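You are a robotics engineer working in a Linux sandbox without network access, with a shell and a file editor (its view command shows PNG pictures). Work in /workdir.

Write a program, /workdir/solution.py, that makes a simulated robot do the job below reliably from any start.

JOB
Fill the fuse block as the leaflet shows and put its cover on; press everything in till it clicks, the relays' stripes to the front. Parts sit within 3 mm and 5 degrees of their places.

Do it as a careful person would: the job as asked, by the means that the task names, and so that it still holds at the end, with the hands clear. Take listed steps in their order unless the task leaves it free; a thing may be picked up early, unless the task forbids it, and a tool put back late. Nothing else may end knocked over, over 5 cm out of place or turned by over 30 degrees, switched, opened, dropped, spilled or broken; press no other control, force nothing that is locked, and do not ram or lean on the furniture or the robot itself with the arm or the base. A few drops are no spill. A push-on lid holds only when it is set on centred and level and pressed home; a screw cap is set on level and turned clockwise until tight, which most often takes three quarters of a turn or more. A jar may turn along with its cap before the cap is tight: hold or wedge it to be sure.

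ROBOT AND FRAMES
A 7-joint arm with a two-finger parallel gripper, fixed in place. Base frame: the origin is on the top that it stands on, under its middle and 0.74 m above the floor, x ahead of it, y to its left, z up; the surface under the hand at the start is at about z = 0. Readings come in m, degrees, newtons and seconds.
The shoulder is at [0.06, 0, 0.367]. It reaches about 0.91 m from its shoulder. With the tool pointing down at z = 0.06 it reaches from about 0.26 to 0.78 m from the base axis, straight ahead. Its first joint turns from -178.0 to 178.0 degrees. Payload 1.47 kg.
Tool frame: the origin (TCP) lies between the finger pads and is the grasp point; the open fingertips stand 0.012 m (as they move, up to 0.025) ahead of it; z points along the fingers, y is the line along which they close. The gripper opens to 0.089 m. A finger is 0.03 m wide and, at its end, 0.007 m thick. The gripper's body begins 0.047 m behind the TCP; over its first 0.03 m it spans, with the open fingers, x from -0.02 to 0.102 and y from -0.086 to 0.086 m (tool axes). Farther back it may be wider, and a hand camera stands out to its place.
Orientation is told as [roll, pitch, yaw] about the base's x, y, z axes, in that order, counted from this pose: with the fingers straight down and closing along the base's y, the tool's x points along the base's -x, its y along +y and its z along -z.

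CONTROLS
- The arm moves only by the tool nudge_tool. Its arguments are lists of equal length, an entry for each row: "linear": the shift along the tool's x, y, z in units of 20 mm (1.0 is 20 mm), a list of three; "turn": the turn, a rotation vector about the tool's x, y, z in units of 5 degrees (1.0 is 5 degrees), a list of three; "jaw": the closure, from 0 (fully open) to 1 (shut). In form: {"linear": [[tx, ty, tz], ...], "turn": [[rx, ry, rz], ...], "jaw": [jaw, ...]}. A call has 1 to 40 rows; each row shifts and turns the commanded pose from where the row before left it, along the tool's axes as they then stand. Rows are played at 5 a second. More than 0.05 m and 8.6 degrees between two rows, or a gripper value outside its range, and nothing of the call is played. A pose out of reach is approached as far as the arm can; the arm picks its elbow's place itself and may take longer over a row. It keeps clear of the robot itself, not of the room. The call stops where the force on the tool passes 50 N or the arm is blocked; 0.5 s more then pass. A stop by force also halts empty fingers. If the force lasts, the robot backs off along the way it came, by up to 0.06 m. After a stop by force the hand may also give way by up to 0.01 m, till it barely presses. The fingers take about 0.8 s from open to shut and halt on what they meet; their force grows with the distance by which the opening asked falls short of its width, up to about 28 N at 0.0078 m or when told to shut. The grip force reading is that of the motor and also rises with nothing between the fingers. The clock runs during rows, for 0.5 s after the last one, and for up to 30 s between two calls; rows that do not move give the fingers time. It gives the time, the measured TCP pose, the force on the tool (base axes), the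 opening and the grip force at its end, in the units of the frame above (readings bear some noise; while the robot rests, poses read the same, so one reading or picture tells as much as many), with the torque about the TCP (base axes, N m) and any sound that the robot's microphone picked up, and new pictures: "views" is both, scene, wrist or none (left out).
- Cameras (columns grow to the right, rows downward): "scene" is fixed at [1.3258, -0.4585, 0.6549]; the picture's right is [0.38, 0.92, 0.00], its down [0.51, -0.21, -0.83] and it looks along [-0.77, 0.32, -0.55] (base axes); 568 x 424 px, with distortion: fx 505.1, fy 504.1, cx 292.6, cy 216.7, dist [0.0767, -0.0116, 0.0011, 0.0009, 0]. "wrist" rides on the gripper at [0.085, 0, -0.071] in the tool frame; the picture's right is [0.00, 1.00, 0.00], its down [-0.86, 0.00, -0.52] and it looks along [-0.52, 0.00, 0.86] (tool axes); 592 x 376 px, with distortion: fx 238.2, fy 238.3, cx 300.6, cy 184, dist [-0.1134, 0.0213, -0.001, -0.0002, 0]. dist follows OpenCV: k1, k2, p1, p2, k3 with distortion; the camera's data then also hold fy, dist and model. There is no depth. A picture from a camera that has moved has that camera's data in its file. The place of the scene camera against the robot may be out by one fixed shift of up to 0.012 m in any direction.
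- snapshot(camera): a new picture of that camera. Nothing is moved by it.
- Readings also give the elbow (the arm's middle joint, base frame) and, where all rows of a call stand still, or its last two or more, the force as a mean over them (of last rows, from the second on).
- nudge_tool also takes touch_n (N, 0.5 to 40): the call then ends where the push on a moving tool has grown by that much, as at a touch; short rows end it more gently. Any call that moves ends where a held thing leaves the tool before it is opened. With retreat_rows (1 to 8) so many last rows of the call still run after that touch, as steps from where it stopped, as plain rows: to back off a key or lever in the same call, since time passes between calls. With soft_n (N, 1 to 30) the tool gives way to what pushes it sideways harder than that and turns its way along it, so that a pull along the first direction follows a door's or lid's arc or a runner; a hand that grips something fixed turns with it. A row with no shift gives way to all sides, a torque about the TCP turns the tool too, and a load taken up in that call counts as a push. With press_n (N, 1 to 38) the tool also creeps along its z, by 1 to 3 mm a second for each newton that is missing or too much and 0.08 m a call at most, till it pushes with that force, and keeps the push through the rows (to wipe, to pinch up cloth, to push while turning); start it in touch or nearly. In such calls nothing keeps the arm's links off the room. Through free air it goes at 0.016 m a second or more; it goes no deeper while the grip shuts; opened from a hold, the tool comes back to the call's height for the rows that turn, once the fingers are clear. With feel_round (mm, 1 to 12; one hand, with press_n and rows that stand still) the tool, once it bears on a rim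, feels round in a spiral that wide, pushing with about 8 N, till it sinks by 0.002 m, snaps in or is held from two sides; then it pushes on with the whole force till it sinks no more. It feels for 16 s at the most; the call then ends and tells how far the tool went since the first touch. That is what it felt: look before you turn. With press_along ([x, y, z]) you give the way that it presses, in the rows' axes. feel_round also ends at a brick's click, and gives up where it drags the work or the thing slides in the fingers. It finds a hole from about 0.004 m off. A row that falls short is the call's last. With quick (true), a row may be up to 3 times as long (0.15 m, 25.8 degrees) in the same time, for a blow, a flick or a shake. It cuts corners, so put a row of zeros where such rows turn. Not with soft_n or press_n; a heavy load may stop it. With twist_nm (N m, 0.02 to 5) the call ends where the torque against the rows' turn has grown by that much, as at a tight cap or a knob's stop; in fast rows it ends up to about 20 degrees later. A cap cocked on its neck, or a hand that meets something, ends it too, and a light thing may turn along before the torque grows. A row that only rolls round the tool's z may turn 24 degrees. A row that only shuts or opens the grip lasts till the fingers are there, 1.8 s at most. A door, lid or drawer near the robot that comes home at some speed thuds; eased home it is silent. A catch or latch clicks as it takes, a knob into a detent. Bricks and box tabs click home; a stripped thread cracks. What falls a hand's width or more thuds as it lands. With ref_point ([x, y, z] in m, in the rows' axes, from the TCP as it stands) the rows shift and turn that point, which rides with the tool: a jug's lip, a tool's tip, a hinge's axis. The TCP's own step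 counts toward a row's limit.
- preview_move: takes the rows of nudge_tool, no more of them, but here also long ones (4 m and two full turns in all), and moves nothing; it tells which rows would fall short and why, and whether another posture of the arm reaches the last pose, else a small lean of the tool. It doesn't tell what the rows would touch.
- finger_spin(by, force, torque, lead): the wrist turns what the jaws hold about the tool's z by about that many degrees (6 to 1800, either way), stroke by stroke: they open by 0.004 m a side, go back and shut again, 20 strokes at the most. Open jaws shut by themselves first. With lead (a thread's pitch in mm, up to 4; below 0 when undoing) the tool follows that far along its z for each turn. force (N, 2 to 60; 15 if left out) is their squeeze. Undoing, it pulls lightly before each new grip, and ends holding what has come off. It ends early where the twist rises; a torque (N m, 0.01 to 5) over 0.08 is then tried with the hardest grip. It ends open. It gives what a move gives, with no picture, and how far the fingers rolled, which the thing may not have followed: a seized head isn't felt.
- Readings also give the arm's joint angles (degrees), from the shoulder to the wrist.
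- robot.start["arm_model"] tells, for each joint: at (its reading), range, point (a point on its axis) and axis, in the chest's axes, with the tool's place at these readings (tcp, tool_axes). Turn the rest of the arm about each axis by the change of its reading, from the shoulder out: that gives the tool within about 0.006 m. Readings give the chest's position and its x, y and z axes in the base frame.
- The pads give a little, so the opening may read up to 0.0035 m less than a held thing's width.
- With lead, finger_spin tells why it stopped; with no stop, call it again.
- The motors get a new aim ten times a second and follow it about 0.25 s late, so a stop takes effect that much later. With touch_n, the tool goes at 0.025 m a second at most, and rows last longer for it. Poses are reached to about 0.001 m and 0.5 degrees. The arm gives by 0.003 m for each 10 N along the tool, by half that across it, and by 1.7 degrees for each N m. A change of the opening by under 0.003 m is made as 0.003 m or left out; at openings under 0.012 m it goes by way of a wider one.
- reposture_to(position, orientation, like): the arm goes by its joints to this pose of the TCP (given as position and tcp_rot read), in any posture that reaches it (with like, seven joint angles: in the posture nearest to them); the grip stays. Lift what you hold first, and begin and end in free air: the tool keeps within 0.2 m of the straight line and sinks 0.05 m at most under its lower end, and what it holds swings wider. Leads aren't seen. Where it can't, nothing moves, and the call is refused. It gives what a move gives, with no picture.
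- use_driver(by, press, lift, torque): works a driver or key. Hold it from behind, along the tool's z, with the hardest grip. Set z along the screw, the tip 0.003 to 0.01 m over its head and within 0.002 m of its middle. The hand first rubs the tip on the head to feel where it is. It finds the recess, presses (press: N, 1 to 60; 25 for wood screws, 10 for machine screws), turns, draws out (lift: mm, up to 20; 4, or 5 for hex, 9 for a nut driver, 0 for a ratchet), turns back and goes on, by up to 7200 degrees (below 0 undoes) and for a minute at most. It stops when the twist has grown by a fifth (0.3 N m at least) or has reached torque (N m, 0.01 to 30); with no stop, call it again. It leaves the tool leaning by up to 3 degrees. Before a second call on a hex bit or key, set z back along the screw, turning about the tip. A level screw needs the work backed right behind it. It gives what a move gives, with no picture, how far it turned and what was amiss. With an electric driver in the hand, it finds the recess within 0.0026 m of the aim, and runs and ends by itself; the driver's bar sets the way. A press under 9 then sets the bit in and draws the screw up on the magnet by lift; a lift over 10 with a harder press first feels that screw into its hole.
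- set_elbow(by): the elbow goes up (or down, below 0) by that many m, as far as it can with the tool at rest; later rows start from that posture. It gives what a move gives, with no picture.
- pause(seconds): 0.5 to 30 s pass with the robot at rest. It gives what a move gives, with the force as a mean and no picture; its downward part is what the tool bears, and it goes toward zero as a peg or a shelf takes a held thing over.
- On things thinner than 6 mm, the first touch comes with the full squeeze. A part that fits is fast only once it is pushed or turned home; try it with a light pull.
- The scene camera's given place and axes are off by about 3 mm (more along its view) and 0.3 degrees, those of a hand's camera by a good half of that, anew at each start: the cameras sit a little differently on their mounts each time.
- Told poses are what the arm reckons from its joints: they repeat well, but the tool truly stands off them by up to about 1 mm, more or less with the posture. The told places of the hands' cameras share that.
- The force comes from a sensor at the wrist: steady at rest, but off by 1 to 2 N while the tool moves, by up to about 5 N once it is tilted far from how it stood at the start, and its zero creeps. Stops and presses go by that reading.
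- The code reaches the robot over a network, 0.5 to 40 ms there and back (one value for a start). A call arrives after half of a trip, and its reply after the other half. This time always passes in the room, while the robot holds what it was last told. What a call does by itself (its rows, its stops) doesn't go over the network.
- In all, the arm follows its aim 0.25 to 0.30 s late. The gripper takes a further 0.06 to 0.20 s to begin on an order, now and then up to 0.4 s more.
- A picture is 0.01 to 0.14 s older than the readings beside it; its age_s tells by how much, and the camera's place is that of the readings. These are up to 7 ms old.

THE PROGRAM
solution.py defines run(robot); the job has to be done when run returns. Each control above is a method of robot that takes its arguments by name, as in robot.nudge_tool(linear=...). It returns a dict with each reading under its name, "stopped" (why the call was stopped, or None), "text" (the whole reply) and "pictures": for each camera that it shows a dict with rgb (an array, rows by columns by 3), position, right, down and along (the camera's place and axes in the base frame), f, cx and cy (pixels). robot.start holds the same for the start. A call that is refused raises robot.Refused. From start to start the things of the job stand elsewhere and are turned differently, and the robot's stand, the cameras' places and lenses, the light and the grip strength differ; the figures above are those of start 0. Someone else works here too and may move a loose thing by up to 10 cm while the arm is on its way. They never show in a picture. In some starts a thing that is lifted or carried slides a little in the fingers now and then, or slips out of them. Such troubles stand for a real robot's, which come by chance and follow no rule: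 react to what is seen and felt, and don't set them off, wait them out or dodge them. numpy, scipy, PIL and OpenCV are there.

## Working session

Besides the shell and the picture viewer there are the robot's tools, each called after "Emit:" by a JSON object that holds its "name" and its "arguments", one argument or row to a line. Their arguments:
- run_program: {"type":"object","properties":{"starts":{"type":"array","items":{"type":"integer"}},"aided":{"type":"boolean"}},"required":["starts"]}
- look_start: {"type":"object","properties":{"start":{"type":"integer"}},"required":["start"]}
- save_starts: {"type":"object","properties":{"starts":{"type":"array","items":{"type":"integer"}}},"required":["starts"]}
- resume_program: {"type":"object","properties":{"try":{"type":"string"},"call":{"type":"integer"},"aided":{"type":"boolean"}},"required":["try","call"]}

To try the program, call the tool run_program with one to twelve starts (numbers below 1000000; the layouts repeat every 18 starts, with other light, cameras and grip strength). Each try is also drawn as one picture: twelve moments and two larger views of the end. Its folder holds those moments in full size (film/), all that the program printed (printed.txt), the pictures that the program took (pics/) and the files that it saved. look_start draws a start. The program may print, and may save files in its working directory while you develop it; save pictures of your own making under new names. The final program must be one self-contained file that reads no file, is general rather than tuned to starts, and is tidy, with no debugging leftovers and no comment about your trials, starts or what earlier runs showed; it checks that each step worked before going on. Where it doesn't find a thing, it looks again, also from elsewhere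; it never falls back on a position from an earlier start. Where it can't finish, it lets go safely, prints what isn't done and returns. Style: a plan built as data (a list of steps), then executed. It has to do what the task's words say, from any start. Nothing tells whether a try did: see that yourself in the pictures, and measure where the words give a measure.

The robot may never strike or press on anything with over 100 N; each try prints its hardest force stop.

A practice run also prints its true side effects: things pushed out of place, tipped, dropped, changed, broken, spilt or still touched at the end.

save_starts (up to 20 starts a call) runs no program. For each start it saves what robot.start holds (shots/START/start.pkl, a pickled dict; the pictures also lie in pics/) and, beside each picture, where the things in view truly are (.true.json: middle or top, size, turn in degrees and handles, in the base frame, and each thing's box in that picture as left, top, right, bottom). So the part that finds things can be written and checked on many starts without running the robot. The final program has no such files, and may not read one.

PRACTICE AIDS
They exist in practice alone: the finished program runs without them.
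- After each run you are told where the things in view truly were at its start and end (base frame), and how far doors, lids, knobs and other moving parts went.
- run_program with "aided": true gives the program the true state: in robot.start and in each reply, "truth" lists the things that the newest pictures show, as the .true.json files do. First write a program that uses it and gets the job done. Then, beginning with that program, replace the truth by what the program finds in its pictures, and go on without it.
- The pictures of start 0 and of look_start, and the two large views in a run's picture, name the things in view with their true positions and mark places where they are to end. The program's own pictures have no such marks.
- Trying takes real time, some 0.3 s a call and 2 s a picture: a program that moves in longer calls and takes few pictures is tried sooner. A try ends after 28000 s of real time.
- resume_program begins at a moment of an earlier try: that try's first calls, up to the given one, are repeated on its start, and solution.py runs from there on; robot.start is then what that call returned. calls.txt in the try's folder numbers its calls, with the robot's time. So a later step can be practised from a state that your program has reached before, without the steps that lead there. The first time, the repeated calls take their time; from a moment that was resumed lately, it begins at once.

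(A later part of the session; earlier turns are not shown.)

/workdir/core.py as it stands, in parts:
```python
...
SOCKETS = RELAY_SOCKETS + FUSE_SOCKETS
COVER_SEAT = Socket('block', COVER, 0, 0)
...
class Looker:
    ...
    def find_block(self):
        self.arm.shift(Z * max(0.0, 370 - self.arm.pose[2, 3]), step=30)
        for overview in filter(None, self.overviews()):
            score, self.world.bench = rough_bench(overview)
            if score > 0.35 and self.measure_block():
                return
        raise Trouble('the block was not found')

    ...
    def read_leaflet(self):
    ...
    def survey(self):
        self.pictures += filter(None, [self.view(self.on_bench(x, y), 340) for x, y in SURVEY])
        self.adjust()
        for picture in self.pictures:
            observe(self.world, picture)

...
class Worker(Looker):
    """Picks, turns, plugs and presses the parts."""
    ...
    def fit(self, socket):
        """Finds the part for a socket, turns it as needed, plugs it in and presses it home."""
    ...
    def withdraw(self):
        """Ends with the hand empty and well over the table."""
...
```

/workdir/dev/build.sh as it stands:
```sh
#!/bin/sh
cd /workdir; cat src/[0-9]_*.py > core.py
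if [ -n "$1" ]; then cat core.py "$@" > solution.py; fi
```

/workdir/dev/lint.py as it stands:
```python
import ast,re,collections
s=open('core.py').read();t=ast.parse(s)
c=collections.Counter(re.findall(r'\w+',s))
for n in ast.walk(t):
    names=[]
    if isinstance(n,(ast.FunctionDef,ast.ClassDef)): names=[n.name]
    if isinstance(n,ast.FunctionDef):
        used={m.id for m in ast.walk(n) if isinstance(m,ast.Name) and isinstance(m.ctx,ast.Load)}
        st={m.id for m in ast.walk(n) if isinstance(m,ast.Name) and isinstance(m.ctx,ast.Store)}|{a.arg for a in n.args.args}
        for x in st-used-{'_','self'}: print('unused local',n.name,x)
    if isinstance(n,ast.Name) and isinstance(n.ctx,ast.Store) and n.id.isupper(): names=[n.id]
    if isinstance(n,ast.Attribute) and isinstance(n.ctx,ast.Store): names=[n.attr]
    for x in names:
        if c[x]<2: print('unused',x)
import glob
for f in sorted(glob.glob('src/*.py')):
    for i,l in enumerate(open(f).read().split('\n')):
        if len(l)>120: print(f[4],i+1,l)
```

```bash
cd /workdir; cut -c1-220 runs/040_start74/out.txt | grep -v '^$' | head -40; cat > dev/t6.py <<'E'


# ======== dev: cover only
SOCKETS_ALL = SOCKETS
def _run(robot):
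    w = Worker(robot); w.find_block(); w.read_leaflet(); w.survey(); w.fit(COVER_SEAT); w.withdraw()
E
dev/build.sh dev/hook.py dev/t2.py dev/t6.py
```

```text
#8 inspect True clear standing [425.3 -34.8  50.5] err 
#14 drag [341.1  13.7  50.5]
#17 inspect True clear standing [350.3   8.1  50.5] err 
#23 drag [336.9  63.3  50.5]
#26 inspect True clear standing [340.8  61.6  50.5] err 
#30   there False clar 0.38 share -1.00
#31 PRINT Trying again: the clear cover is no longer where it was.
#32 find_leaning_cover None
#37 inspect True clear standing [340.8  59.7  50.5] err 
#41   there True clar 0.43 share -1.00
#43 pick w42/41.9 lean -45 final False goal standing d [-0.5  0.   0.4]
#50   down True z 61.5 F [0.3 0.  1.3]
#55 inspect True clear standing [-138.7 -258.7   50.5] err 
#59   there False clar 0.29 share -1.00
#60 PRINT Trying again: the clear cover is no longer where it was.
#67 swing off 21.993832607774955 None [-21.1   1.4 -21.2 135.    4.9  36.1 -21. ] [-43.1, 1.4, 0.8, 134.9, 4.0, 36.1, -20.3]
#70 find_leaning_cover None
#72 inspect True clear standing [-136.8 -258.4   50.5] err 
#76   there False clar 0.37 share -1.00
#78 pick w14/13.9 lean -0 final True goal standing d [ 0.  -0.5  1.8]
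#82   down True z 58.9 F [-0.2 -0.1 -0.1]
#84 Traceback (most recent call last):
  File "solution.py", line 2235, in run
    try: _run(_Spy(robot))
         ~~~~^^^^^^^^^^^^^
  File "solution.py", line 2250, in _run
    w.fit(COVER_SEAT); w.withdraw()
    ~~~~~^^^^^^^^^^^^
  File "solution.py", line 2182, in g
    try: r = f(s, *a, **k)
             ~^^^^^^^^^^^^
  File "solution.py", line 2105, in fit
    if self.advance(socket, part, 2.0 + troubles % 3):
       ~~~~~~~~~~~~^^^^^^^^^^^^^^^^^^^^^^^^^^^^^^^^^^
  File "solution.py", line 2228, in _a
    return _adv(s, socket, part, margin)
  File "solution.py", line 2088, in advance
    self.seat(transfer, clicks)
    ~~~~~~~~~^^^^^^^^^^^^^^^^^^
  File "solution.py", line 2254, in _seat
```

Emit:
{"name": "run_program", "arguments": {
  "starts": [1016,1034,1052,1021,1039,1057,1024,1042,1060,1010,1028,1009]
}}

```text
start 1016: the program ran to its end; ended at 156 s after 89 calls; force stops 0; side effects: none; picture: runs/041_start1016/film.png
truly, at the start (base frame, m): blade fuse middle [0.505, -0.316, 0.004], turned 84.0 degrees; blade fuse middle [0.573, -0.286, 0.004], turned -14.0 degrees; blade fuse middle [0.316, -0.307, 0.004], turned 28.0 degrees; blade fuse middle [0.271, 0.038, 0.004], turned 157.0 degrees; blade fuse middle [0.159, -0.125, 0.004], turned 143.0 degrees; blade fuse middle [0.443, -0.324, 0.004], turned -14.0 degrees; blade fuse middle [0.52, -0.038, 0.004], turned 87.0 degrees; blade fuse middle [0.434, -0.257, 0.004], turned -160.0 degrees; plug-in relay middle [0.675, -0.182, 0.025], turned 0.0 degrees; plug-in relay middle [0.675, -0.058, 0.025], turned 0.0 degrees; plug-in relay middle [0.675, -0.12, 0.025], turned 0.0 degrees; fuse cover middle [0.833, -0.312, 0.03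], turned -1.0 degrees
truly, at the end (base frame, m): blade fuse middle [0.505, -0.316, 0.004], turned 84.0 degrees; blade fuse middle [0.573, -0.286, 0.004], turned -14.0 degrees; blade fuse middle [0.316, -0.307, 0.004], turned 28.0 degrees; blade fuse middle [0.271, 0.038, 0.004], turned 157.0 degrees; blade fuse middle [0.159, -0.125, 0.004], turned 143.0 degrees; blade fuse middle [0.443, -0.324, 0.004], turned -14.0 degrees; blade fuse middle [0.52, -0.038, 0.004], turned 87.0 degrees; blade fuse middle [0.434, -0.257, 0.004], turned -160.0 degrees; plug-in relay middle [0.675, -0.182, 0.025], turned 0.0 degrees; plug-in relay middle [0.675, -0.058, 0.025], turned 0.0 degrees; plug-in relay middle [0.675, -0.12, 0.025], turned 0.0 degrees; fuse cover middle [0.5, -0.15, 0.05], turned 0.0 degrees

start 1034: the program ran to its end; ended at 193 s after 110 calls; force stops 0; side effects: none; picture: runs/041_start1034/film.png
truly, at the start (base frame, m): blade fuse middle [0.505, -0.316, 0.004], turned 84.0 degrees; blade fuse middle [0.573, -0.286, 0.004], turned -14.0 degrees; blade fuse middle [0.316, -0.307, 0.004], turned 28.0 degrees; blade fuse middle [0.271, 0.038, 0.004], turned 157.0 degrees; blade fuse middle [0.159, -0.125, 0.004], turned 143.0 degrees; blade fuse middle [0.443, -0.324, 0.004], turned -14.0 degrees; blade fuse middle [0.52, -0.038, 0.004], turned 87.0 degrees; blade fuse middle [0.434, -0.257, 0.004], turned -160.0 degrees; plug-in relay middle [0.675, -0.182, 0.025], turned 0.0 degrees; plug-in relay middle [0.675, -0.058, 0.025], turned 0.0 degrees; plug-in relay middle [0.675, -0.12, 0.025], turned 0.0 degrees; fuse cover middle [0.833, -0.312, 0.03], turned -1.0 degrees
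truly, at the end (base frame, m): blade fuse middle [0.505, -0.316, 0.004], turned 84.0 degrees; blade fuse middle [0.573, -0.286, 0.004], turned -14.0 degrees; blade fuse middle [0.316, -0.307, 0.004], turned 28.0 degrees; blade fuse middle [0.271, 0.038, 0.004], turned 157.0 degrees; blade fuse middle [0.159, -0.125, 0.004], turned 143.0 degrees; blade fuse middle [0.443, -0.324, 0.004], turned -14.0 degrees; blade fuse middle [0.52, -0.038, 0.004], turned 87.0 degrees; blade fuse middle [0.434, -0.257, 0.004], turned -160.0 degrees; plug-in relay middle [0.675, -0.182, 0.025], turned 0.0 degrees; plug-in relay middle [0.675, -0.058, 0.025], turned 0.0 degrees; plug-in relay middle [0.675, -0.12, 0.025], turned 0.0 degrees; fuse cover middle [0.5, -0.15, 0.05], turned 0.0 degrees

start 1052: the program ran to its end; ended at 128 s after 75 calls; force stops 0; side effects: none; picture: runs/041_start1052/film.png
truly, at the start (base frame, m): blade fuse middle [0.505, -0.316, 0.004], turned 84.0 degrees; blade fuse middle [0.573, -0.286, 0.004], turned -14.0 degrees; blade fuse middle [0.316, -0.307, 0.004], turned 28.0 degrees; blade fuse middle [0.271, 0.038, 0.004], turned 157.0 degrees; blade fuse middle [0.159, -0.125, 0.004], turned 143.0 degrees; blade fuse middle [0.443, -0.324, 0.004], turned -14.0 degrees; blade fuse middle [0.52, -0.038, 0.004], turned 87.0 degrees; blade fuse middle [0.434, -0.257, 0.004], turned -160.0 degrees; plug-in relay middle [0.675, -0.182, 0.025], turned 0.0 degrees; plug-in relay middle [0.675, -0.058, 0.025], turned 0.0 degrees; plug-in relay middle [0.675, -0.12, 0.025], turned 0.0 degrees; fuse cover middle [0.833, -0.312, 0.03], turned -1.0 degrees; leaflet middle [0.638, 0.113, 0.133], turned -1.0 degrees
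truly, at the end (base frame, m): blade fuse middle [0.505, -0.316, 0.004], turned 84.0 degrees; blade fuse middle [0.573, -0.286, 0.004], turned -14.0 degrees; blade fuse middle [0.316, -0.307, 0.004], turned 28.0 degrees; blade fuse middle [0.271, 0.038, 0.004], turned 157.0 degrees; blade fuse middle [0.159, -0.125, 0.004], turned 143.0 degrees; blade fuse middle [0.443, -0.324, 0.004], turned -14.0 degrees; blade fuse middle [0.52, -0.038, 0.004], turned 87.0 degrees; blade fuse middle [0.434, -0.257, 0.004], turned -160.0 degrees; plug-in relay middle [0.675, -0.182, 0.025], turned 0.0 degrees; plug-in relay middle [0.675, -0.058, 0.025], turned 0.0 degrees; plug-in relay middle [0.675, -0.12, 0.025], turned 0.0 degrees; fuse cover middle [0.5, -0.15, 0.05], turned 0.0 degrees

start 1021: the program ran to its end; ended at 154 s after 84 calls; force stops 0; side effects: none; picture: runs/041_start1021/film.png
truly, at the start (base frame, m): blade fuse middle [0.499, -0.221, 0.004], turned -140.0 degrees; blade fuse middle [0.458, -0.312, 0.004], turned 102.0 degrees; blade fuse middle [0.533, 0.032, 0.004], turned 148.0 degrees; blade fuse middle [0.382, -0.293, 0.004], turned -179.0 degrees; blade fuse middle [0.222, -0.07, 0.004], turned -10.0 degrees; blade fuse middle [0.576, -0.263, 0.004], turned -141.0 degrees; blade fuse middle [0.657, 0.046, 0.004], turned -170.0 degrees; blade fuse middle [0.355, 0.138, 0.004], turned 145.0 degrees; plug-in relay middle [0.664, -0.213, 0.014], turned -31.0 degrees; plug-in relay middle [0.792, 0.037, 0.014], turned 96.0 degrees; plug-in relay middle [0.725, -0.07, 0.025], turned 0.0 degrees; fuse cover middle [0.904, -0.079, 0.03], turned -178.0 degrees; leaflet middle [0.658, 0.2, 0.133], turned -1.0 degrees
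truly, at the end (base frame, m): blade fuse middle [0.499, -0.221, 0.004], turned -140.0 degrees; blade fuse middle [0.458, -0.312, 0.004], turned 102.0 degrees; blade fuse middle [0.533, 0.032, 0.004], turned 148.0 degrees; blade fuse middle [0.382, -0.293, 0.004], turned -179.0 degrees; blade fuse middle [0.222, -0.07, 0.004], turned -10.0 degrees; blade fuse middle [0.576, -0.263, 0.004], turned -141.0 degrees; blade fuse middle [0.657, 0.046, 0.004], turned -170.0 degrees; blade fuse middle [0.355, 0.138, 0.004], turned 145.0 degrees; plug-in relay middle [0.664, -0.213, 0.014], turned -31.0 degrees; plug-in relay middle [0.792, 0.037, 0.014], turned 96.0 degrees; plug-in relay middle [0.725, -0.07, 0.025], turned 0.0 degrees; fuse cover middle [0.55, -0.1, 0.05], turned 0.0 degrees; leaflet middle [0.658, 0.2, 0.133], turned -1.0 degrees

start 1039: the program ran to its end; ended at 123 s after 71 calls; force stops 0; side effects: none; picture: runs/041_start1039/film.png
truly, at the start (base frame, m): blade fuse middle [0.499, -0.221, 0.004], turned -140.0 degrees; blade fuse middle [0.458, -0.312, 0.004], turned 102.0 degrees; blade fuse middle [0.533, 0.032, 0.004], turned 148.0 degrees; blade fuse middle [0.382, -0.293, 0.004], turned -179.0 degrees; blade fuse middle [0.222, -0.07, 0.004], turned -10.0 degrees; blade fuse middle [0.576, -0.263, 0.004], turned -141.0 degrees; blade fuse middle [0.657, 0.046, 0.004], turned -170.0 degrees; blade fuse middle [0.355, 0.138, 0.004], turned 145.0 degrees; plug-in relay middle [0.664, -0.213, 0.014], turned -31.0 degrees; plug-in relay middle [0.792, 0.037, 0.014], turned 96.0 degrees; plug-in relay middle [0.725, -0.07, 0.025], turned 0.0 degrees; fuse cover middle [0.904, -0.079, 0.03], turned -178.0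 degrees
truly, at the end (base frame, m): blade fuse middle [0.499, -0.221, 0.004], turned -140.0 degrees; blade fuse middle [0.458, -0.312, 0.004], turned 102.0 degrees; blade fuse middle [0.533, 0.032, 0.004], turned 148.0 degrees; blade fuse middle [0.382, -0.293, 0.004], turned -179.0 degrees; blade fuse middle [0.222, -0.07, 0.004], turned -10.0 degrees; blade fuse middle [0.576, -0.263, 0.004], turned -141.0 degrees; blade fuse middle [0.657, 0.046, 0.004], turned -170.0 degrees; blade fuse middle [0.355, 0.138, 0.004], turned 145.0 degrees; plug-in relay middle [0.664, -0.213, 0.014], turned -31.0 degrees; plug-in relay middle [0.792, 0.037, 0.014], turned 96.0 degrees; plug-in relay middle [0.725, -0.07, 0.025], turned 0.0 degrees; fuse cover middle [0.55, -0.1, 0.05], turned 0.0 degrees; leaflet middle [0.658, 0.2, 0.133], turned -1.0 degrees

start 1057: the program ran to its end; ended at 131 s after 75 calls; force stops 0; side effects: none; picture: runs/041_start1057/film.png
truly, at the start (base frame, m): blade fuse middle [0.499, -0.221, 0.004], turned -140.0 degrees; blade fuse middle [0.458, -0.312, 0.004], turned 102.0 degrees; blade fuse middle [0.533, 0.032, 0.004], turned 148.0 degrees; blade fuse middle [0.382, -0.293, 0.004], turned -179.0 degrees; blade fuse middle [0.222, -0.07, 0.004], turned -10.0 degrees; blade fuse middle [0.576, -0.263, 0.004], turned -141.0 degrees; blade fuse middle [0.657, 0.046, 0.004], turned -170.0 degrees; blade fuse middle [0.355, 0.138, 0.004], turned 145.0 degrees; plug-in relay middle [0.664, -0.213, 0.014], turned -31.0 degrees; plug-in relay middle [0.792, 0.037, 0.014], turned 96.0 degrees; plug-in relay middle [0.725, -0.07, 0.025], turned 0.0 degrees; fuse cover middle [0.904, -0.079, 0.03], turned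 -178.0 degrees
truly, at the end (base frame, m): blade fuse middle [0.499, -0.221, 0.004], turned -140.0 degrees; blade fuse middle [0.458, -0.312, 0.004], turned 102.0 degrees; blade fuse middle [0.533, 0.032, 0.004], turned 148.0 degrees; blade fuse middle [0.382, -0.293, 0.004], turned -179.0 degrees; blade fuse middle [0.222, -0.07, 0.004], turned -10.0 degrees; blade fuse middle [0.576, -0.263, 0.004], turned -141.0 degrees; blade fuse middle [0.657, 0.046, 0.004], turned -170.0 degrees; blade fuse middle [0.355, 0.138, 0.004], turned 145.0 degrees; plug-in relay middle [0.664, -0.213, 0.014], turned -31.0 degrees; plug-in relay middle [0.792, 0.037, 0.014], turned 96.0 degrees; plug-in relay middle [0.725, -0.07, 0.025], turned 0.0 degrees; fuse cover middle [0.55, -0.1, 0.05], turned 0.0 degrees; leaflet middle [0.658, 0.2, 0.133], turned -1.0 degrees

start 1024: the program ran to its end; ended at 145 s after 85 calls; force stops 0; side effects: none; picture: runs/041_start1024/film.png
truly, at the start (base frame, m): blade fuse middle [0.562, 0.038, 0.004], turned 3.0 degrees; blade fuse middle [0.417, -0.083, 0.004], turned -129.0 degrees; blade fuse middle [0.491, -0.328, 0.004], turned 118.0 degrees; blade fuse middle [0.215, -0.203, 0.004], turned 86.0 degrees; blade fuse middle [0.541, -0.236, 0.004], turned 163.0 degrees; blade fuse middle [0.403, 0.04, 0.004], turned 16.0 degrees; blade fuse middle [0.417, -0.258, 0.004], turned 42.0 degrees; blade fuse middle [0.432, -0.172, 0.004], turned 139.0 degrees; plug-in relay middle [0.725, -0.132, 0.025], turned 0.0 degrees; plug-in relay middle [0.725, -0.008, 0.025], turned 0.0 degrees; plug-in relay middle [0.725, -0.07, 0.025], turned 0.0 degrees; fuse cover middle [0.894, -0.028, 0.03], turned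 -69.0 degrees
truly, at the end (base frame, m): blade fuse middle [0.562, 0.038, 0.004], turned 3.0 degrees; blade fuse middle [0.417, -0.083, 0.004], turned -129.0 degrees; blade fuse middle [0.491, -0.328, 0.004], turned 118.0 degrees; blade fuse middle [0.215, -0.203, 0.004], turned 86.0 degrees; blade fuse middle [0.541, -0.236, 0.004], turned 163.0 degrees; blade fuse middle [0.403, 0.04, 0.004], turned 16.0 degrees; blade fuse middle [0.417, -0.258, 0.004], turned 42.0 degrees; blade fuse middle [0.432, -0.172, 0.004], turned 139.0 degrees; plug-in relay middle [0.725, -0.132, 0.025], turned 0.0 degrees; plug-in relay middle [0.725, -0.008, 0.025], turned 0.0 degrees; plug-in relay middle [0.725, -0.07, 0.025], turned 0.0 degrees; fuse cover middle [0.55, -0.1, 0.05], turned 0.0 degrees

start 1042: the program ran to its end; ended at 129 s after 73 calls; force stops 0; side effects: none; picture: runs/041_start1042/film.png
truly, at the start (base frame, m): blade fuse middle [0.562, 0.038, 0.004], turned 3.0 degrees; blade fuse middle [0.417, -0.083, 0.004], turned -129.0 degrees; blade fuse middle [0.491, -0.328, 0.004], turned 118.0 degrees; blade fuse middle [0.215, -0.203, 0.004], turned 86.0 degrees; blade fuse middle [0.541, -0.236, 0.004], turned 163.0 degrees; blade fuse middle [0.403, 0.04, 0.004], turned 16.0 degrees; blade fuse middle [0.417, -0.258, 0.004], turned 42.0 degrees; blade fuse middle [0.432, -0.172, 0.004], turned 139.0 degrees; plug-in relay middle [0.725, -0.132, 0.025], turned 0.0 degrees; plug-in relay middle [0.725, -0.008, 0.025], turned 0.0 degrees; plug-in relay middle [0.725, -0.07, 0.025], turned 0.0 degrees; fuse cover middle [0.894, -0.028, 0.03], turned -69.0 degrees
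truly, at the end (base frame, m): blade fuse middle [0.562, 0.038, 0.004], turned 3.0 degrees; blade fuse middle [0.417, -0.083, 0.004], turned -129.0 degrees; blade fuse middle [0.491, -0.328, 0.004], turned 118.0 degrees; blade fuse middle [0.215, -0.203, 0.004], turned 86.0 degrees; blade fuse middle [0.541, -0.236, 0.004], turned 163.0 degrees; blade fuse middle [0.403, 0.04, 0.004], turned 16.0 degrees; blade fuse middle [0.417, -0.258, 0.004], turned 42.0 degrees; blade fuse middle [0.432, -0.172, 0.004], turned 139.0 degrees; plug-in relay middle [0.725, -0.132, 0.025], turned 0.0 degrees; plug-in relay middle [0.725, -0.008, 0.025], turned 0.0 degrees; plug-in relay middle [0.725, -0.07, 0.025], turned 0.0 degrees; fuse cover middle [0.55, -0.1, 0.05], turned -180.0 degrees; leaflet middle [0.546, 0.203, 0.133], turned -3.0 degrees

start 1060: the program ran to its end; ended at 134 s after 75 calls; force stops 0; side effects: none; picture: runs/041_start1060/film.png
truly, at the start (base frame, m): blade fuse middle [0.562, 0.038, 0.004], turned 3.0 degrees; blade fuse middle [0.417, -0.083, 0.004], turned -129.0 degrees; blade fuse middle [0.491, -0.328, 0.004], turned 118.0 degrees; blade fuse middle [0.215, -0.203, 0.004], turned 86.0 degrees; blade fuse middle [0.541, -0.236, 0.004], turned 163.0 degrees; blade fuse middle [0.403, 0.04, 0.004], turned 16.0 degrees; blade fuse middle [0.417, -0.258, 0.004], turned 42.0 degrees; blade fuse middle [0.432, -0.172, 0.004], turned 139.0 degrees; plug-in relay middle [0.725, -0.132, 0.025], turned 0.0 degrees; plug-in relay middle [0.725, -0.008, 0.025], turned 0.0 degrees; plug-in relay middle [0.725, -0.07, 0.025], turned 0.0 degrees; fuse cover middle [0.894, -0.028, 0.03], turned -69.0 degrees; leaflet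 middle [0.546, 0.203, 0.133], turned -3.0 degrees
truly, at the end (base frame, m): blade fuse middle [0.562, 0.038, 0.004], turned 3.0 degrees; blade fuse middle [0.417, -0.083, 0.004], turned -129.0 degrees; blade fuse middle [0.491, -0.328, 0.004], turned 118.0 degrees; blade fuse middle [0.215, -0.203, 0.004], turned 86.0 degrees; blade fuse middle [0.541, -0.236, 0.004], turned 163.0 degrees; blade fuse middle [0.403, 0.04, 0.004], turned 16.0 degrees; blade fuse middle [0.417, -0.258, 0.004], turned 42.0 degrees; blade fuse middle [0.432, -0.172, 0.004], turned 139.0 degrees; plug-in relay middle [0.725, -0.132, 0.025], turned 0.0 degrees; plug-in relay middle [0.725, -0.008, 0.025], turned 0.0 degrees; plug-in relay middle [0.725, -0.07, 0.025], turned 0.0 degrees; fuse cover middle [0.55, -0.1, 0.05], turned 0.0 degrees

start 1010: the program ran to its end; ended at 168 s after 94 calls; force stops 0; side effects: none; picture: runs/041_start1010/film.png
truly, at the start (base frame, m): blade fuse middle [0.544, 0.053, 0.004], turned 112.0 degrees; blade fuse middle [0.454, 0.048, 0.004], turned -107.0 degrees; blade fuse middle [0.493, -0.275, 0.004], turned -124.0 degrees; blade fuse middle [0.377, 0.108, 0.004], turned 66.0 degrees; blade fuse middle [0.257, 0.12, 0.004], turned 7.0 degrees; blade fuse middle [0.544, -0.182, 0.004], turned 179.0 degrees; blade fuse middle [0.642, -0.175, 0.004], turned -117.0 degrees; blade fuse middle [0.664, -0.067, 0.006], turned 0.0 degrees; plug-in relay middle [0.599, -0.257, 0.014], turned 60.0 degrees; plug-in relay middle [0.656, 0.029, 0.014], turned 176.0 degrees; plug-in relay middle [0.725, -0.02, 0.025], turned 0.0 degrees; fuse cover middle [0.906, -0.06, 0.03], turned 146.0 degrees
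truly, at the end (base frame, m): blade fuse middle [0.544, 0.053, 0.004], turned 112.0 degrees; blade fuse middle [0.454, 0.048, 0.004], turned -107.0 degrees; blade fuse middle [0.493, -0.275, 0.004], turned -124.0 degrees; blade fuse middle [0.377, 0.108, 0.004], turned 66.0 degrees; blade fuse middle [0.257, 0.12, 0.004], turned 7.0 degrees; blade fuse middle [0.544, -0.182, 0.004], turned 179.0 degrees; blade fuse middle [0.642, -0.175, 0.004], turned -117.0 degrees; blade fuse middle [0.664, -0.067, 0.006], turned 0.0 degrees; plug-in relay middle [0.599, -0.257, 0.014], turned 60.0 degrees; plug-in relay middle [0.656, 0.029, 0.014], turned 176.0 degrees; plug-in relay middle [0.725, -0.02, 0.025], turned 0.0 degrees; fuse cover middle [0.55, -0.05, 0.05], turned 180.0 degrees

start 1028: the program ran to its end; ended at 195 s after 103 calls; force stops 0; side effects: none; picture: runs/041_start1028/film.png
truly, at the start (base frame, m): blade fuse middle [0.544, 0.053, 0.004], turned 112.0 degrees; blade fuse middle [0.454, 0.048, 0.004], turned -107.0 degrees; blade fuse middle [0.493, -0.275, 0.004], turned -124.0 degrees; blade fuse middle [0.377, 0.108, 0.004], turned 66.0 degrees; blade fuse middle [0.257, 0.12, 0.004], turned 7.0 degrees; blade fuse middle [0.544, -0.182, 0.004], turned 179.0 degrees; blade fuse middle [0.642, -0.175, 0.004], turned -117.0 degrees; blade fuse middle [0.664, -0.067, 0.006], turned 0.0 degrees; plug-in relay middle [0.599, -0.257, 0.014], turned 60.0 degrees; plug-in relay middle [0.656, 0.029, 0.014], turned 176.0 degrees; plug-in relay middle [0.725, -0.02, 0.025], turned 0.0 degrees; fuse cover middle [0.906, -0.06, 0.03], turned 146.0 degrees; leaflet middle [0.535, 0.257, 0.133], turned -1.0 degrees
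truly, at the end (base frame, m): blade fuse middle [0.544, 0.053, 0.004], turned 112.0 degrees; blade fuse middle [0.454, 0.048, 0.004], turned -107.0 degrees; blade fuse middle [0.493, -0.275, 0.004], turned -124.0 degrees; blade fuse middle [0.377, 0.108, 0.004], turned 66.0 degrees; blade fuse middle [0.257, 0.12, 0.004], turned 7.0 degrees; blade fuse middle [0.544, -0.182, 0.004], turned 179.0 degrees; blade fuse middle [0.642, -0.175, 0.004], turned -117.0 degrees; blade fuse middle [0.664, -0.067, 0.006], turned 0.0 degrees; plug-in relay middle [0.599, -0.257, 0.014], turned 60.0 degrees; plug-in relay middle [0.656, 0.029, 0.014], turned 176.0 degrees; plug-in relay middle [0.725, -0.02, 0.025], turned 0.0 degrees; fuse cover middle [0.55, -0.05, 0.05], turned 180.0 degrees

start 1009: the program ran to its end; ended at 125 s after 72 calls; force stops 0; side effects: none; picture: runs/041_start1009/film.png
truly, at the start (base frame, m): blade fuse middle [0.442, 0.31, 0.004], turned -86.0 degrees; blade fuse middle [0.378, -0.049, 0.004], turned 89.0 degrees; blade fuse middle [0.338, 0.203, 0.004], turned 107.0 degrees; blade fuse middle [0.58, 0.078, 0.004], turned -17.0 degrees; blade fuse middle [0.684, 0.071, 0.004], turned 176.0 degrees; blade fuse middle [0.34, 0.114, 0.004], turned -47.0 degrees; blade fuse middle [0.583, 0.354, 0.004], turned -121.0 degrees; blade fuse middle [0.519, 0.31, 0.004], turned 145.0 degrees; plug-in relay middle [0.213, 0.122, 0.014], turned 37.0 degrees; plug-in relay middle [0.366, -0.118, 0.025], turned -135.0 degrees; plug-in relay middle [0.322, -0.074, 0.025], turned -135.0 degrees; fuse cover middle [0.161, -0.169, 0.03], turned 110.0 degrees; leaflet middle [0.542, -0.217, 0.133], turned -143.0 degrees
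truly, at the end (base frame, m): blade fuse middle [0.442, 0.31, 0.004], turned -86.0 degrees; blade fuse middle [0.378, -0.049, 0.004], turned 89.0 degrees; blade fuse middle [0.338, 0.203, 0.004], turned 107.0 degrees; blade fuse middle [0.58, 0.078, 0.004], turned -17.0 degrees; blade fuse middle [0.684, 0.071, 0.004], turned 176.0 degrees; blade fuse middle [0.34, 0.114, 0.004], turned -47.0 degrees; blade fuse middle [0.583, 0.354, 0.004], turned -121.0 degrees; blade fuse middle [0.519, 0.31, 0.004], turned 145.0 degrees; plug-in relay middle [0.213, 0.122, 0.014], turned 37.0 degrees; plug-in relay middle [0.366, -0.118, 0.025], turned -135.0 degrees; plug-in relay middle [0.322, -0.074, 0.025], turned -135.0 degrees; fuse cover middle [0.424, 0.071, 0.05], turned 45.0 degrees; leaflet middle [0.542, -0.217, 0.133], turned -143.0 degrees
```

```bash
cd /workdir; for d in runs/041_*; do echo "== $d"; grep -E "pick|drag|PRINT|there|down|press|sink|Trace" $d/out.txt | cut -c1-170; done
```

```text
== runs/041_start1009
#32 drag [425.4 105.9  50.4]
#41   there True clar 0.57 share -1.00
#43 pick w14/14.0 lean -0 final True goal standing d [ 0.  -0.4  0.3]
#51 sink 4 [ 0.3 -0.2  1.4]
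#67   press 81.1/1 81.1/4 81.0/10 81.0/14 80.9/18 80.9/22 80.8/27 80.0/29* 80.1/-0
== runs/041_start1010
#29 drag [344.6  44.8  50.6]
#38 drag [334.4  99.9  50.6]
#45   there True clar 0.44 share -1.00
#47 pick w42/41.8 lean 45 final False goal standing d [-0.1  0.   0.7]
#52   down True z 50.7 F [-0.1  0.  -0.1]
#61   there True clar 0.59 share -1.00
#63 pick w14/13.9 lean -0 final True goal standing d [ 0.  -0.4  0.7]
#70 sink 4 [0.  0.1 1.1]
#89   press 81.3/0 81.2/3 81.2/6 81.1/10 81.1/14 81.0/16 81.0/20 81.0/24 80.9/27 80.9/29 79.7/31* 79.9/1
== runs/041_start1016
#27   there True clar 0.71 share -1.00
#29 pick w42/41.9 lean -45 final False goal standing d [ 0.2  0.  -0.7]
#34   down True z 50.6 F [-0.4  0.   1.6]
#43   there False clar 0.13 share -1.00
#44 PRINT Trying again: the clear cover is no longer where it was.
#60   there True clar 0.60 share -1.00
#62 pick w14/13.9 lean -0 final True goal standing d [ 0.   0.4 -0.2]
#68 sink 4 [0.1 0.3 1.2]
#84   press 80.9/0 80.9/3 80.8/7 80.8/11 80.7/14 80.6/18 80.6/21 79.5/22* 79.6/0
== runs/041_start1021
#28   there True clar 0.49 share -1.00
#30 pick w42/42.0 lean 45 final False goal standing d [-0.4  0.  -0.1]
#35   down True z 54.4 F [0.2 0.  0. ]
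#44   there True clar 0.64 share -1.00
#46 pick w14/14.0 lean -0 final True goal standing d [ 0.  -0.   0.1]
#52 sink 4 [-0.4  0.5  6.6]
#56 sink 4 [-0.   0.4  6.5]
#59 sink 4 [0.2 0.1 6.4]
#63 sink 4 [-0.5 -2.4 12.3]
#64 sink 14 6.4
#68 sink 4 [ 0.6 -1.1  8.1]
#69 sink 14 6.9
#70 sink 20 5.2
#79   press 80.5/1 80.6/0
== runs/041_start1024
#28   there False clar 0.39 share -1.00
#29 PRINT Trying again: the clear cover is no longer where it was.
#39   there False clar 0.39 share -1.00
#41 pick w14/14.0 lean 45 final False goal standing d [ 0.  -0.1  0.7]
#46   down True z 51.0 F [-0.2  0.2  1.8]
#55   there True clar 0.43 share -1.00
#57 pick w14/14.0 lean -0 final True goal standing d [ 0.  -0.4  0.6]
#63 sink 4 [0.1 1.  1. ]
#80   press 81.0/1 80.9/3 80.9/7 80.8/11 80.8/14 80.7/17 80.7/20 80.6/23 79.5/25* 79.7/0
== runs/041_start1028
#30 drag [343.9  48.4  50.3]
#39 drag [334.1 103.7  50.3]
#48 drag [308.1 154.3  50.3]
#55   there True clar 0.55 share -1.00
#57 pick w42/42.0 lean -45 final False goal standing d [-0.6  0.   2.4]
#64   down True z 48.8 F [ 0.2 -0.2 -0.5]
#73   there True clar 0.48 share -1.00
#75 pick w14/14.0 lean -0 final True goal standing d [ 0.  -0.4  0.4]
#82 sink 4 [ 0.3 -0.1  1.9]
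#98   press 83.3/1 83.2/3 83.1/7 83.1/10 83.0/14 82.9/18 82.6/20 81.7/21* 82.2/0
== runs/041_start1034
#27   there True clar 0.77 share -1.00
#29 pick w42/42.0 lean -45 final False goal standing d [0.2 0.  0.6]
#34   down True z 50.3 F [0.1 0.4 1.4]
#43   there False clar 0.07 share -1.00
#44 PRINT Trying again: the clear cover is no longer where it was.
#60   there True clar 0.51 share -1.00
#62 pick w14/14.0 lean -0 final True goal standing d [0.  0.1 1.2]
#63 PRINT Trying again: the arm was stopped: the held thing left the tool; the commanded pose is now the measured one.
#79   there True clar 0.66 share -1.00
#81 pick w14/14.0 lean -0 final True goal standing d [0.  0.1 0.5]
#87 sink 4 [ 0.  -0.3  1.4]
#105   press 81.1/0 81.0/3 81.0/7 80.9/11 80.9/14 80.8/18 80.8/21 80.7/24 80.7/28 79.8/30* 80.0/4
== runs/041_start1039
#27   there True clar 0.55 share -1.00
#29 pick w42/42.0 lean 45 final False goal standing d [-0.4  0.   0.2]
#34   down True z 50.5 F [0.  0.5 3.3]
#43   there True clar 0.59 share -1.00
#45 pick w14/14.0 lean -0 final True goal standing d [0.  0.4 0.5]
#51 sink 4 [-0.7 -0.3  0.9]
#66   press 81.0/0 81.0/3 80.9/7 80.8/10 80.8/14 80.6/17 79.7/17* 79.6/0
== runs/041_start1042
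#27   there True clar 0.53 share -1.00
#29 pick w14/14.0 lean 45 final False goal standing d [0.  0.6 0.9]
#34   down True z 50.9 F [0.3 0.1 0. ]
#43   there True clar 0.57 share -1.00
#45 pick w14/14.0 lean -0 final True goal standing d [ 0.  -0.4  0.1]
#52 sink 4 [-0.2  0.5  1.3]
#68   press 81.1/1 81.1/4 81.0/7 80.9/11 80.9/14 80.8/17 80.8/20 79.7/22* 80.0/0
== runs/041_start1052
#29   there True clar 0.50 share -1.00
#31 pick w42/42.1 lean 45 final False goal standing d [-0.3  0.   0.4]
#36   down True z 50.9 F [0.2 0.  0.8]
#45   there True clar 0.70 share -1.00
#47 pick w14/14.0 lean -0 final True goal standing d [ 0.   0.2 -0.1]
#53 sink 4 [-0.1 -0.4  3.8]
#70   press 81.1/0 81.1/4 81.0/7 81.0/11 80.9/14 80.9/19 80.8/21 80.8/24 79.5/27* 79.8/1
== runs/041_start1057
#28   there True clar 0.43 share -1.00
#30 pick w42/42.1 lean 45 final False goal standing d [-0.5  0.   0.1]
#35   down True z 50.7 F [0.2 0.4 0.1]
#44   there True clar 0.67 share -1.00
#46 pick w14/14.0 lean -0 final True goal standing d [ 0.  -0.  -0.1]
#53 sink 4 [ 0.1 -0.1  1.1]
#70   press 81.4/1 81.3/4 81.3/8 81.2/11 81.2/14 81.1/17 81.1/20 81.1/22 80.0/25* 80.2/1
== runs/041_start1060
#28   there True clar 0.55 share -1.00
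#30 pick w14/14.1 lean 45 final False goal standing d [0.  0.6 0.6]
#35   down True z 50.5 F [ 0.2 -0.2  1.2]
#44   there True clar 0.60 share -1.00
#46 pick w14/14.1 lean -0 final True goal standing d [ 0.  -0.  -0.2]
#52 sink 4 [0.4 0.2 1. ]
#70   press 80.7/1 80.7/3 80.6/8 80.6/11 80.5/14 80.5/17 80.5/19 80.4/23 80.4/25 79.5/28* 79.7/1
```

```bash
cd /workdir; dev/build.sh; cp core.py solution.py; python dev/lint.py; awk 'length>120' solution.py | wc -l; grep -nE "open\(|pickle|truth|debug|TODO|layout [0-9]|start [0-9]|trial" solution.py; grep -n "print(" solution.py; grep -n "#" solution.py | cut -c1-150; head -30 solution.py; ls runs | sed 's/.*start//' | sort -n | uniq | awk '$1>=87 && $1<1000' | tr '\n' ' '
```

```text
unused run
0
1056:def footprint(box, extra=0.0):
1082:            inner, outer = (stencil([footprint(box, extra)], (310, 310), step, yaw) for extra in (0, 25))
2064:                print(f'Trying again: {trouble}.')
2108:                print(f'Trying again: {trouble}.')
2121:                print(f'Trying again: {trouble}.')
2137:            print(f'Stopped: {trouble}. Not done: {", ".join(name for name, _, _ in plan[done:])}.')
23:# ---------------------------------------------------------------- geometry
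155:# ---------------------------------------------------------------- the things of the job
316:# ---------------------------------------------------------------- the robot's shape and joints
396:# ---------------------------------------------------------------- planning
465:# Grasps with which a part may be stood up or plugged in, and grasps that only serve to move it.
847:# ---------------------------------------------------------------- the robot's controls
936:# ---------------------------------------------------------------- pictures
1060:# ---------------------------------------------------------------- finding the block
1156:# ---------------------------------------------------------------- the leaflet
1217:# ---------------------------------------------------------------- seeing the parts
1604:# ---------------------------------------------------------------- looking
1783:# ---------------------------------------------------------------- handling
"""Fills a fuse block as its leaflet shows and puts the cover on.

Lengths are in millimetres and angles in degrees. A pose is a 4 x 4 matrix in the base frame.
The bench frame has its origin under the block's middle, x to the right and y to the back.
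"""
import itertools
from dataclasses import dataclass, field

import cv2
import numpy as np
from scipy.optimize import least_squares
from scipy.spatial.transform import Rotation


class Trouble(Exception):
    """A step did not work out, and may be tried again."""


class Lost(Exception):
    """A step cannot be done."""


# ---------------------------------------------------------------- geometry

X, Y, Z = np.eye(3)
CORNERS = np.array(list(itertools.product((-1, 1), repeat=3)), float)
FINGERS_DOWN = np.diag([-1.0, 1.0, -1.0])


def rot(axis, angle):
```

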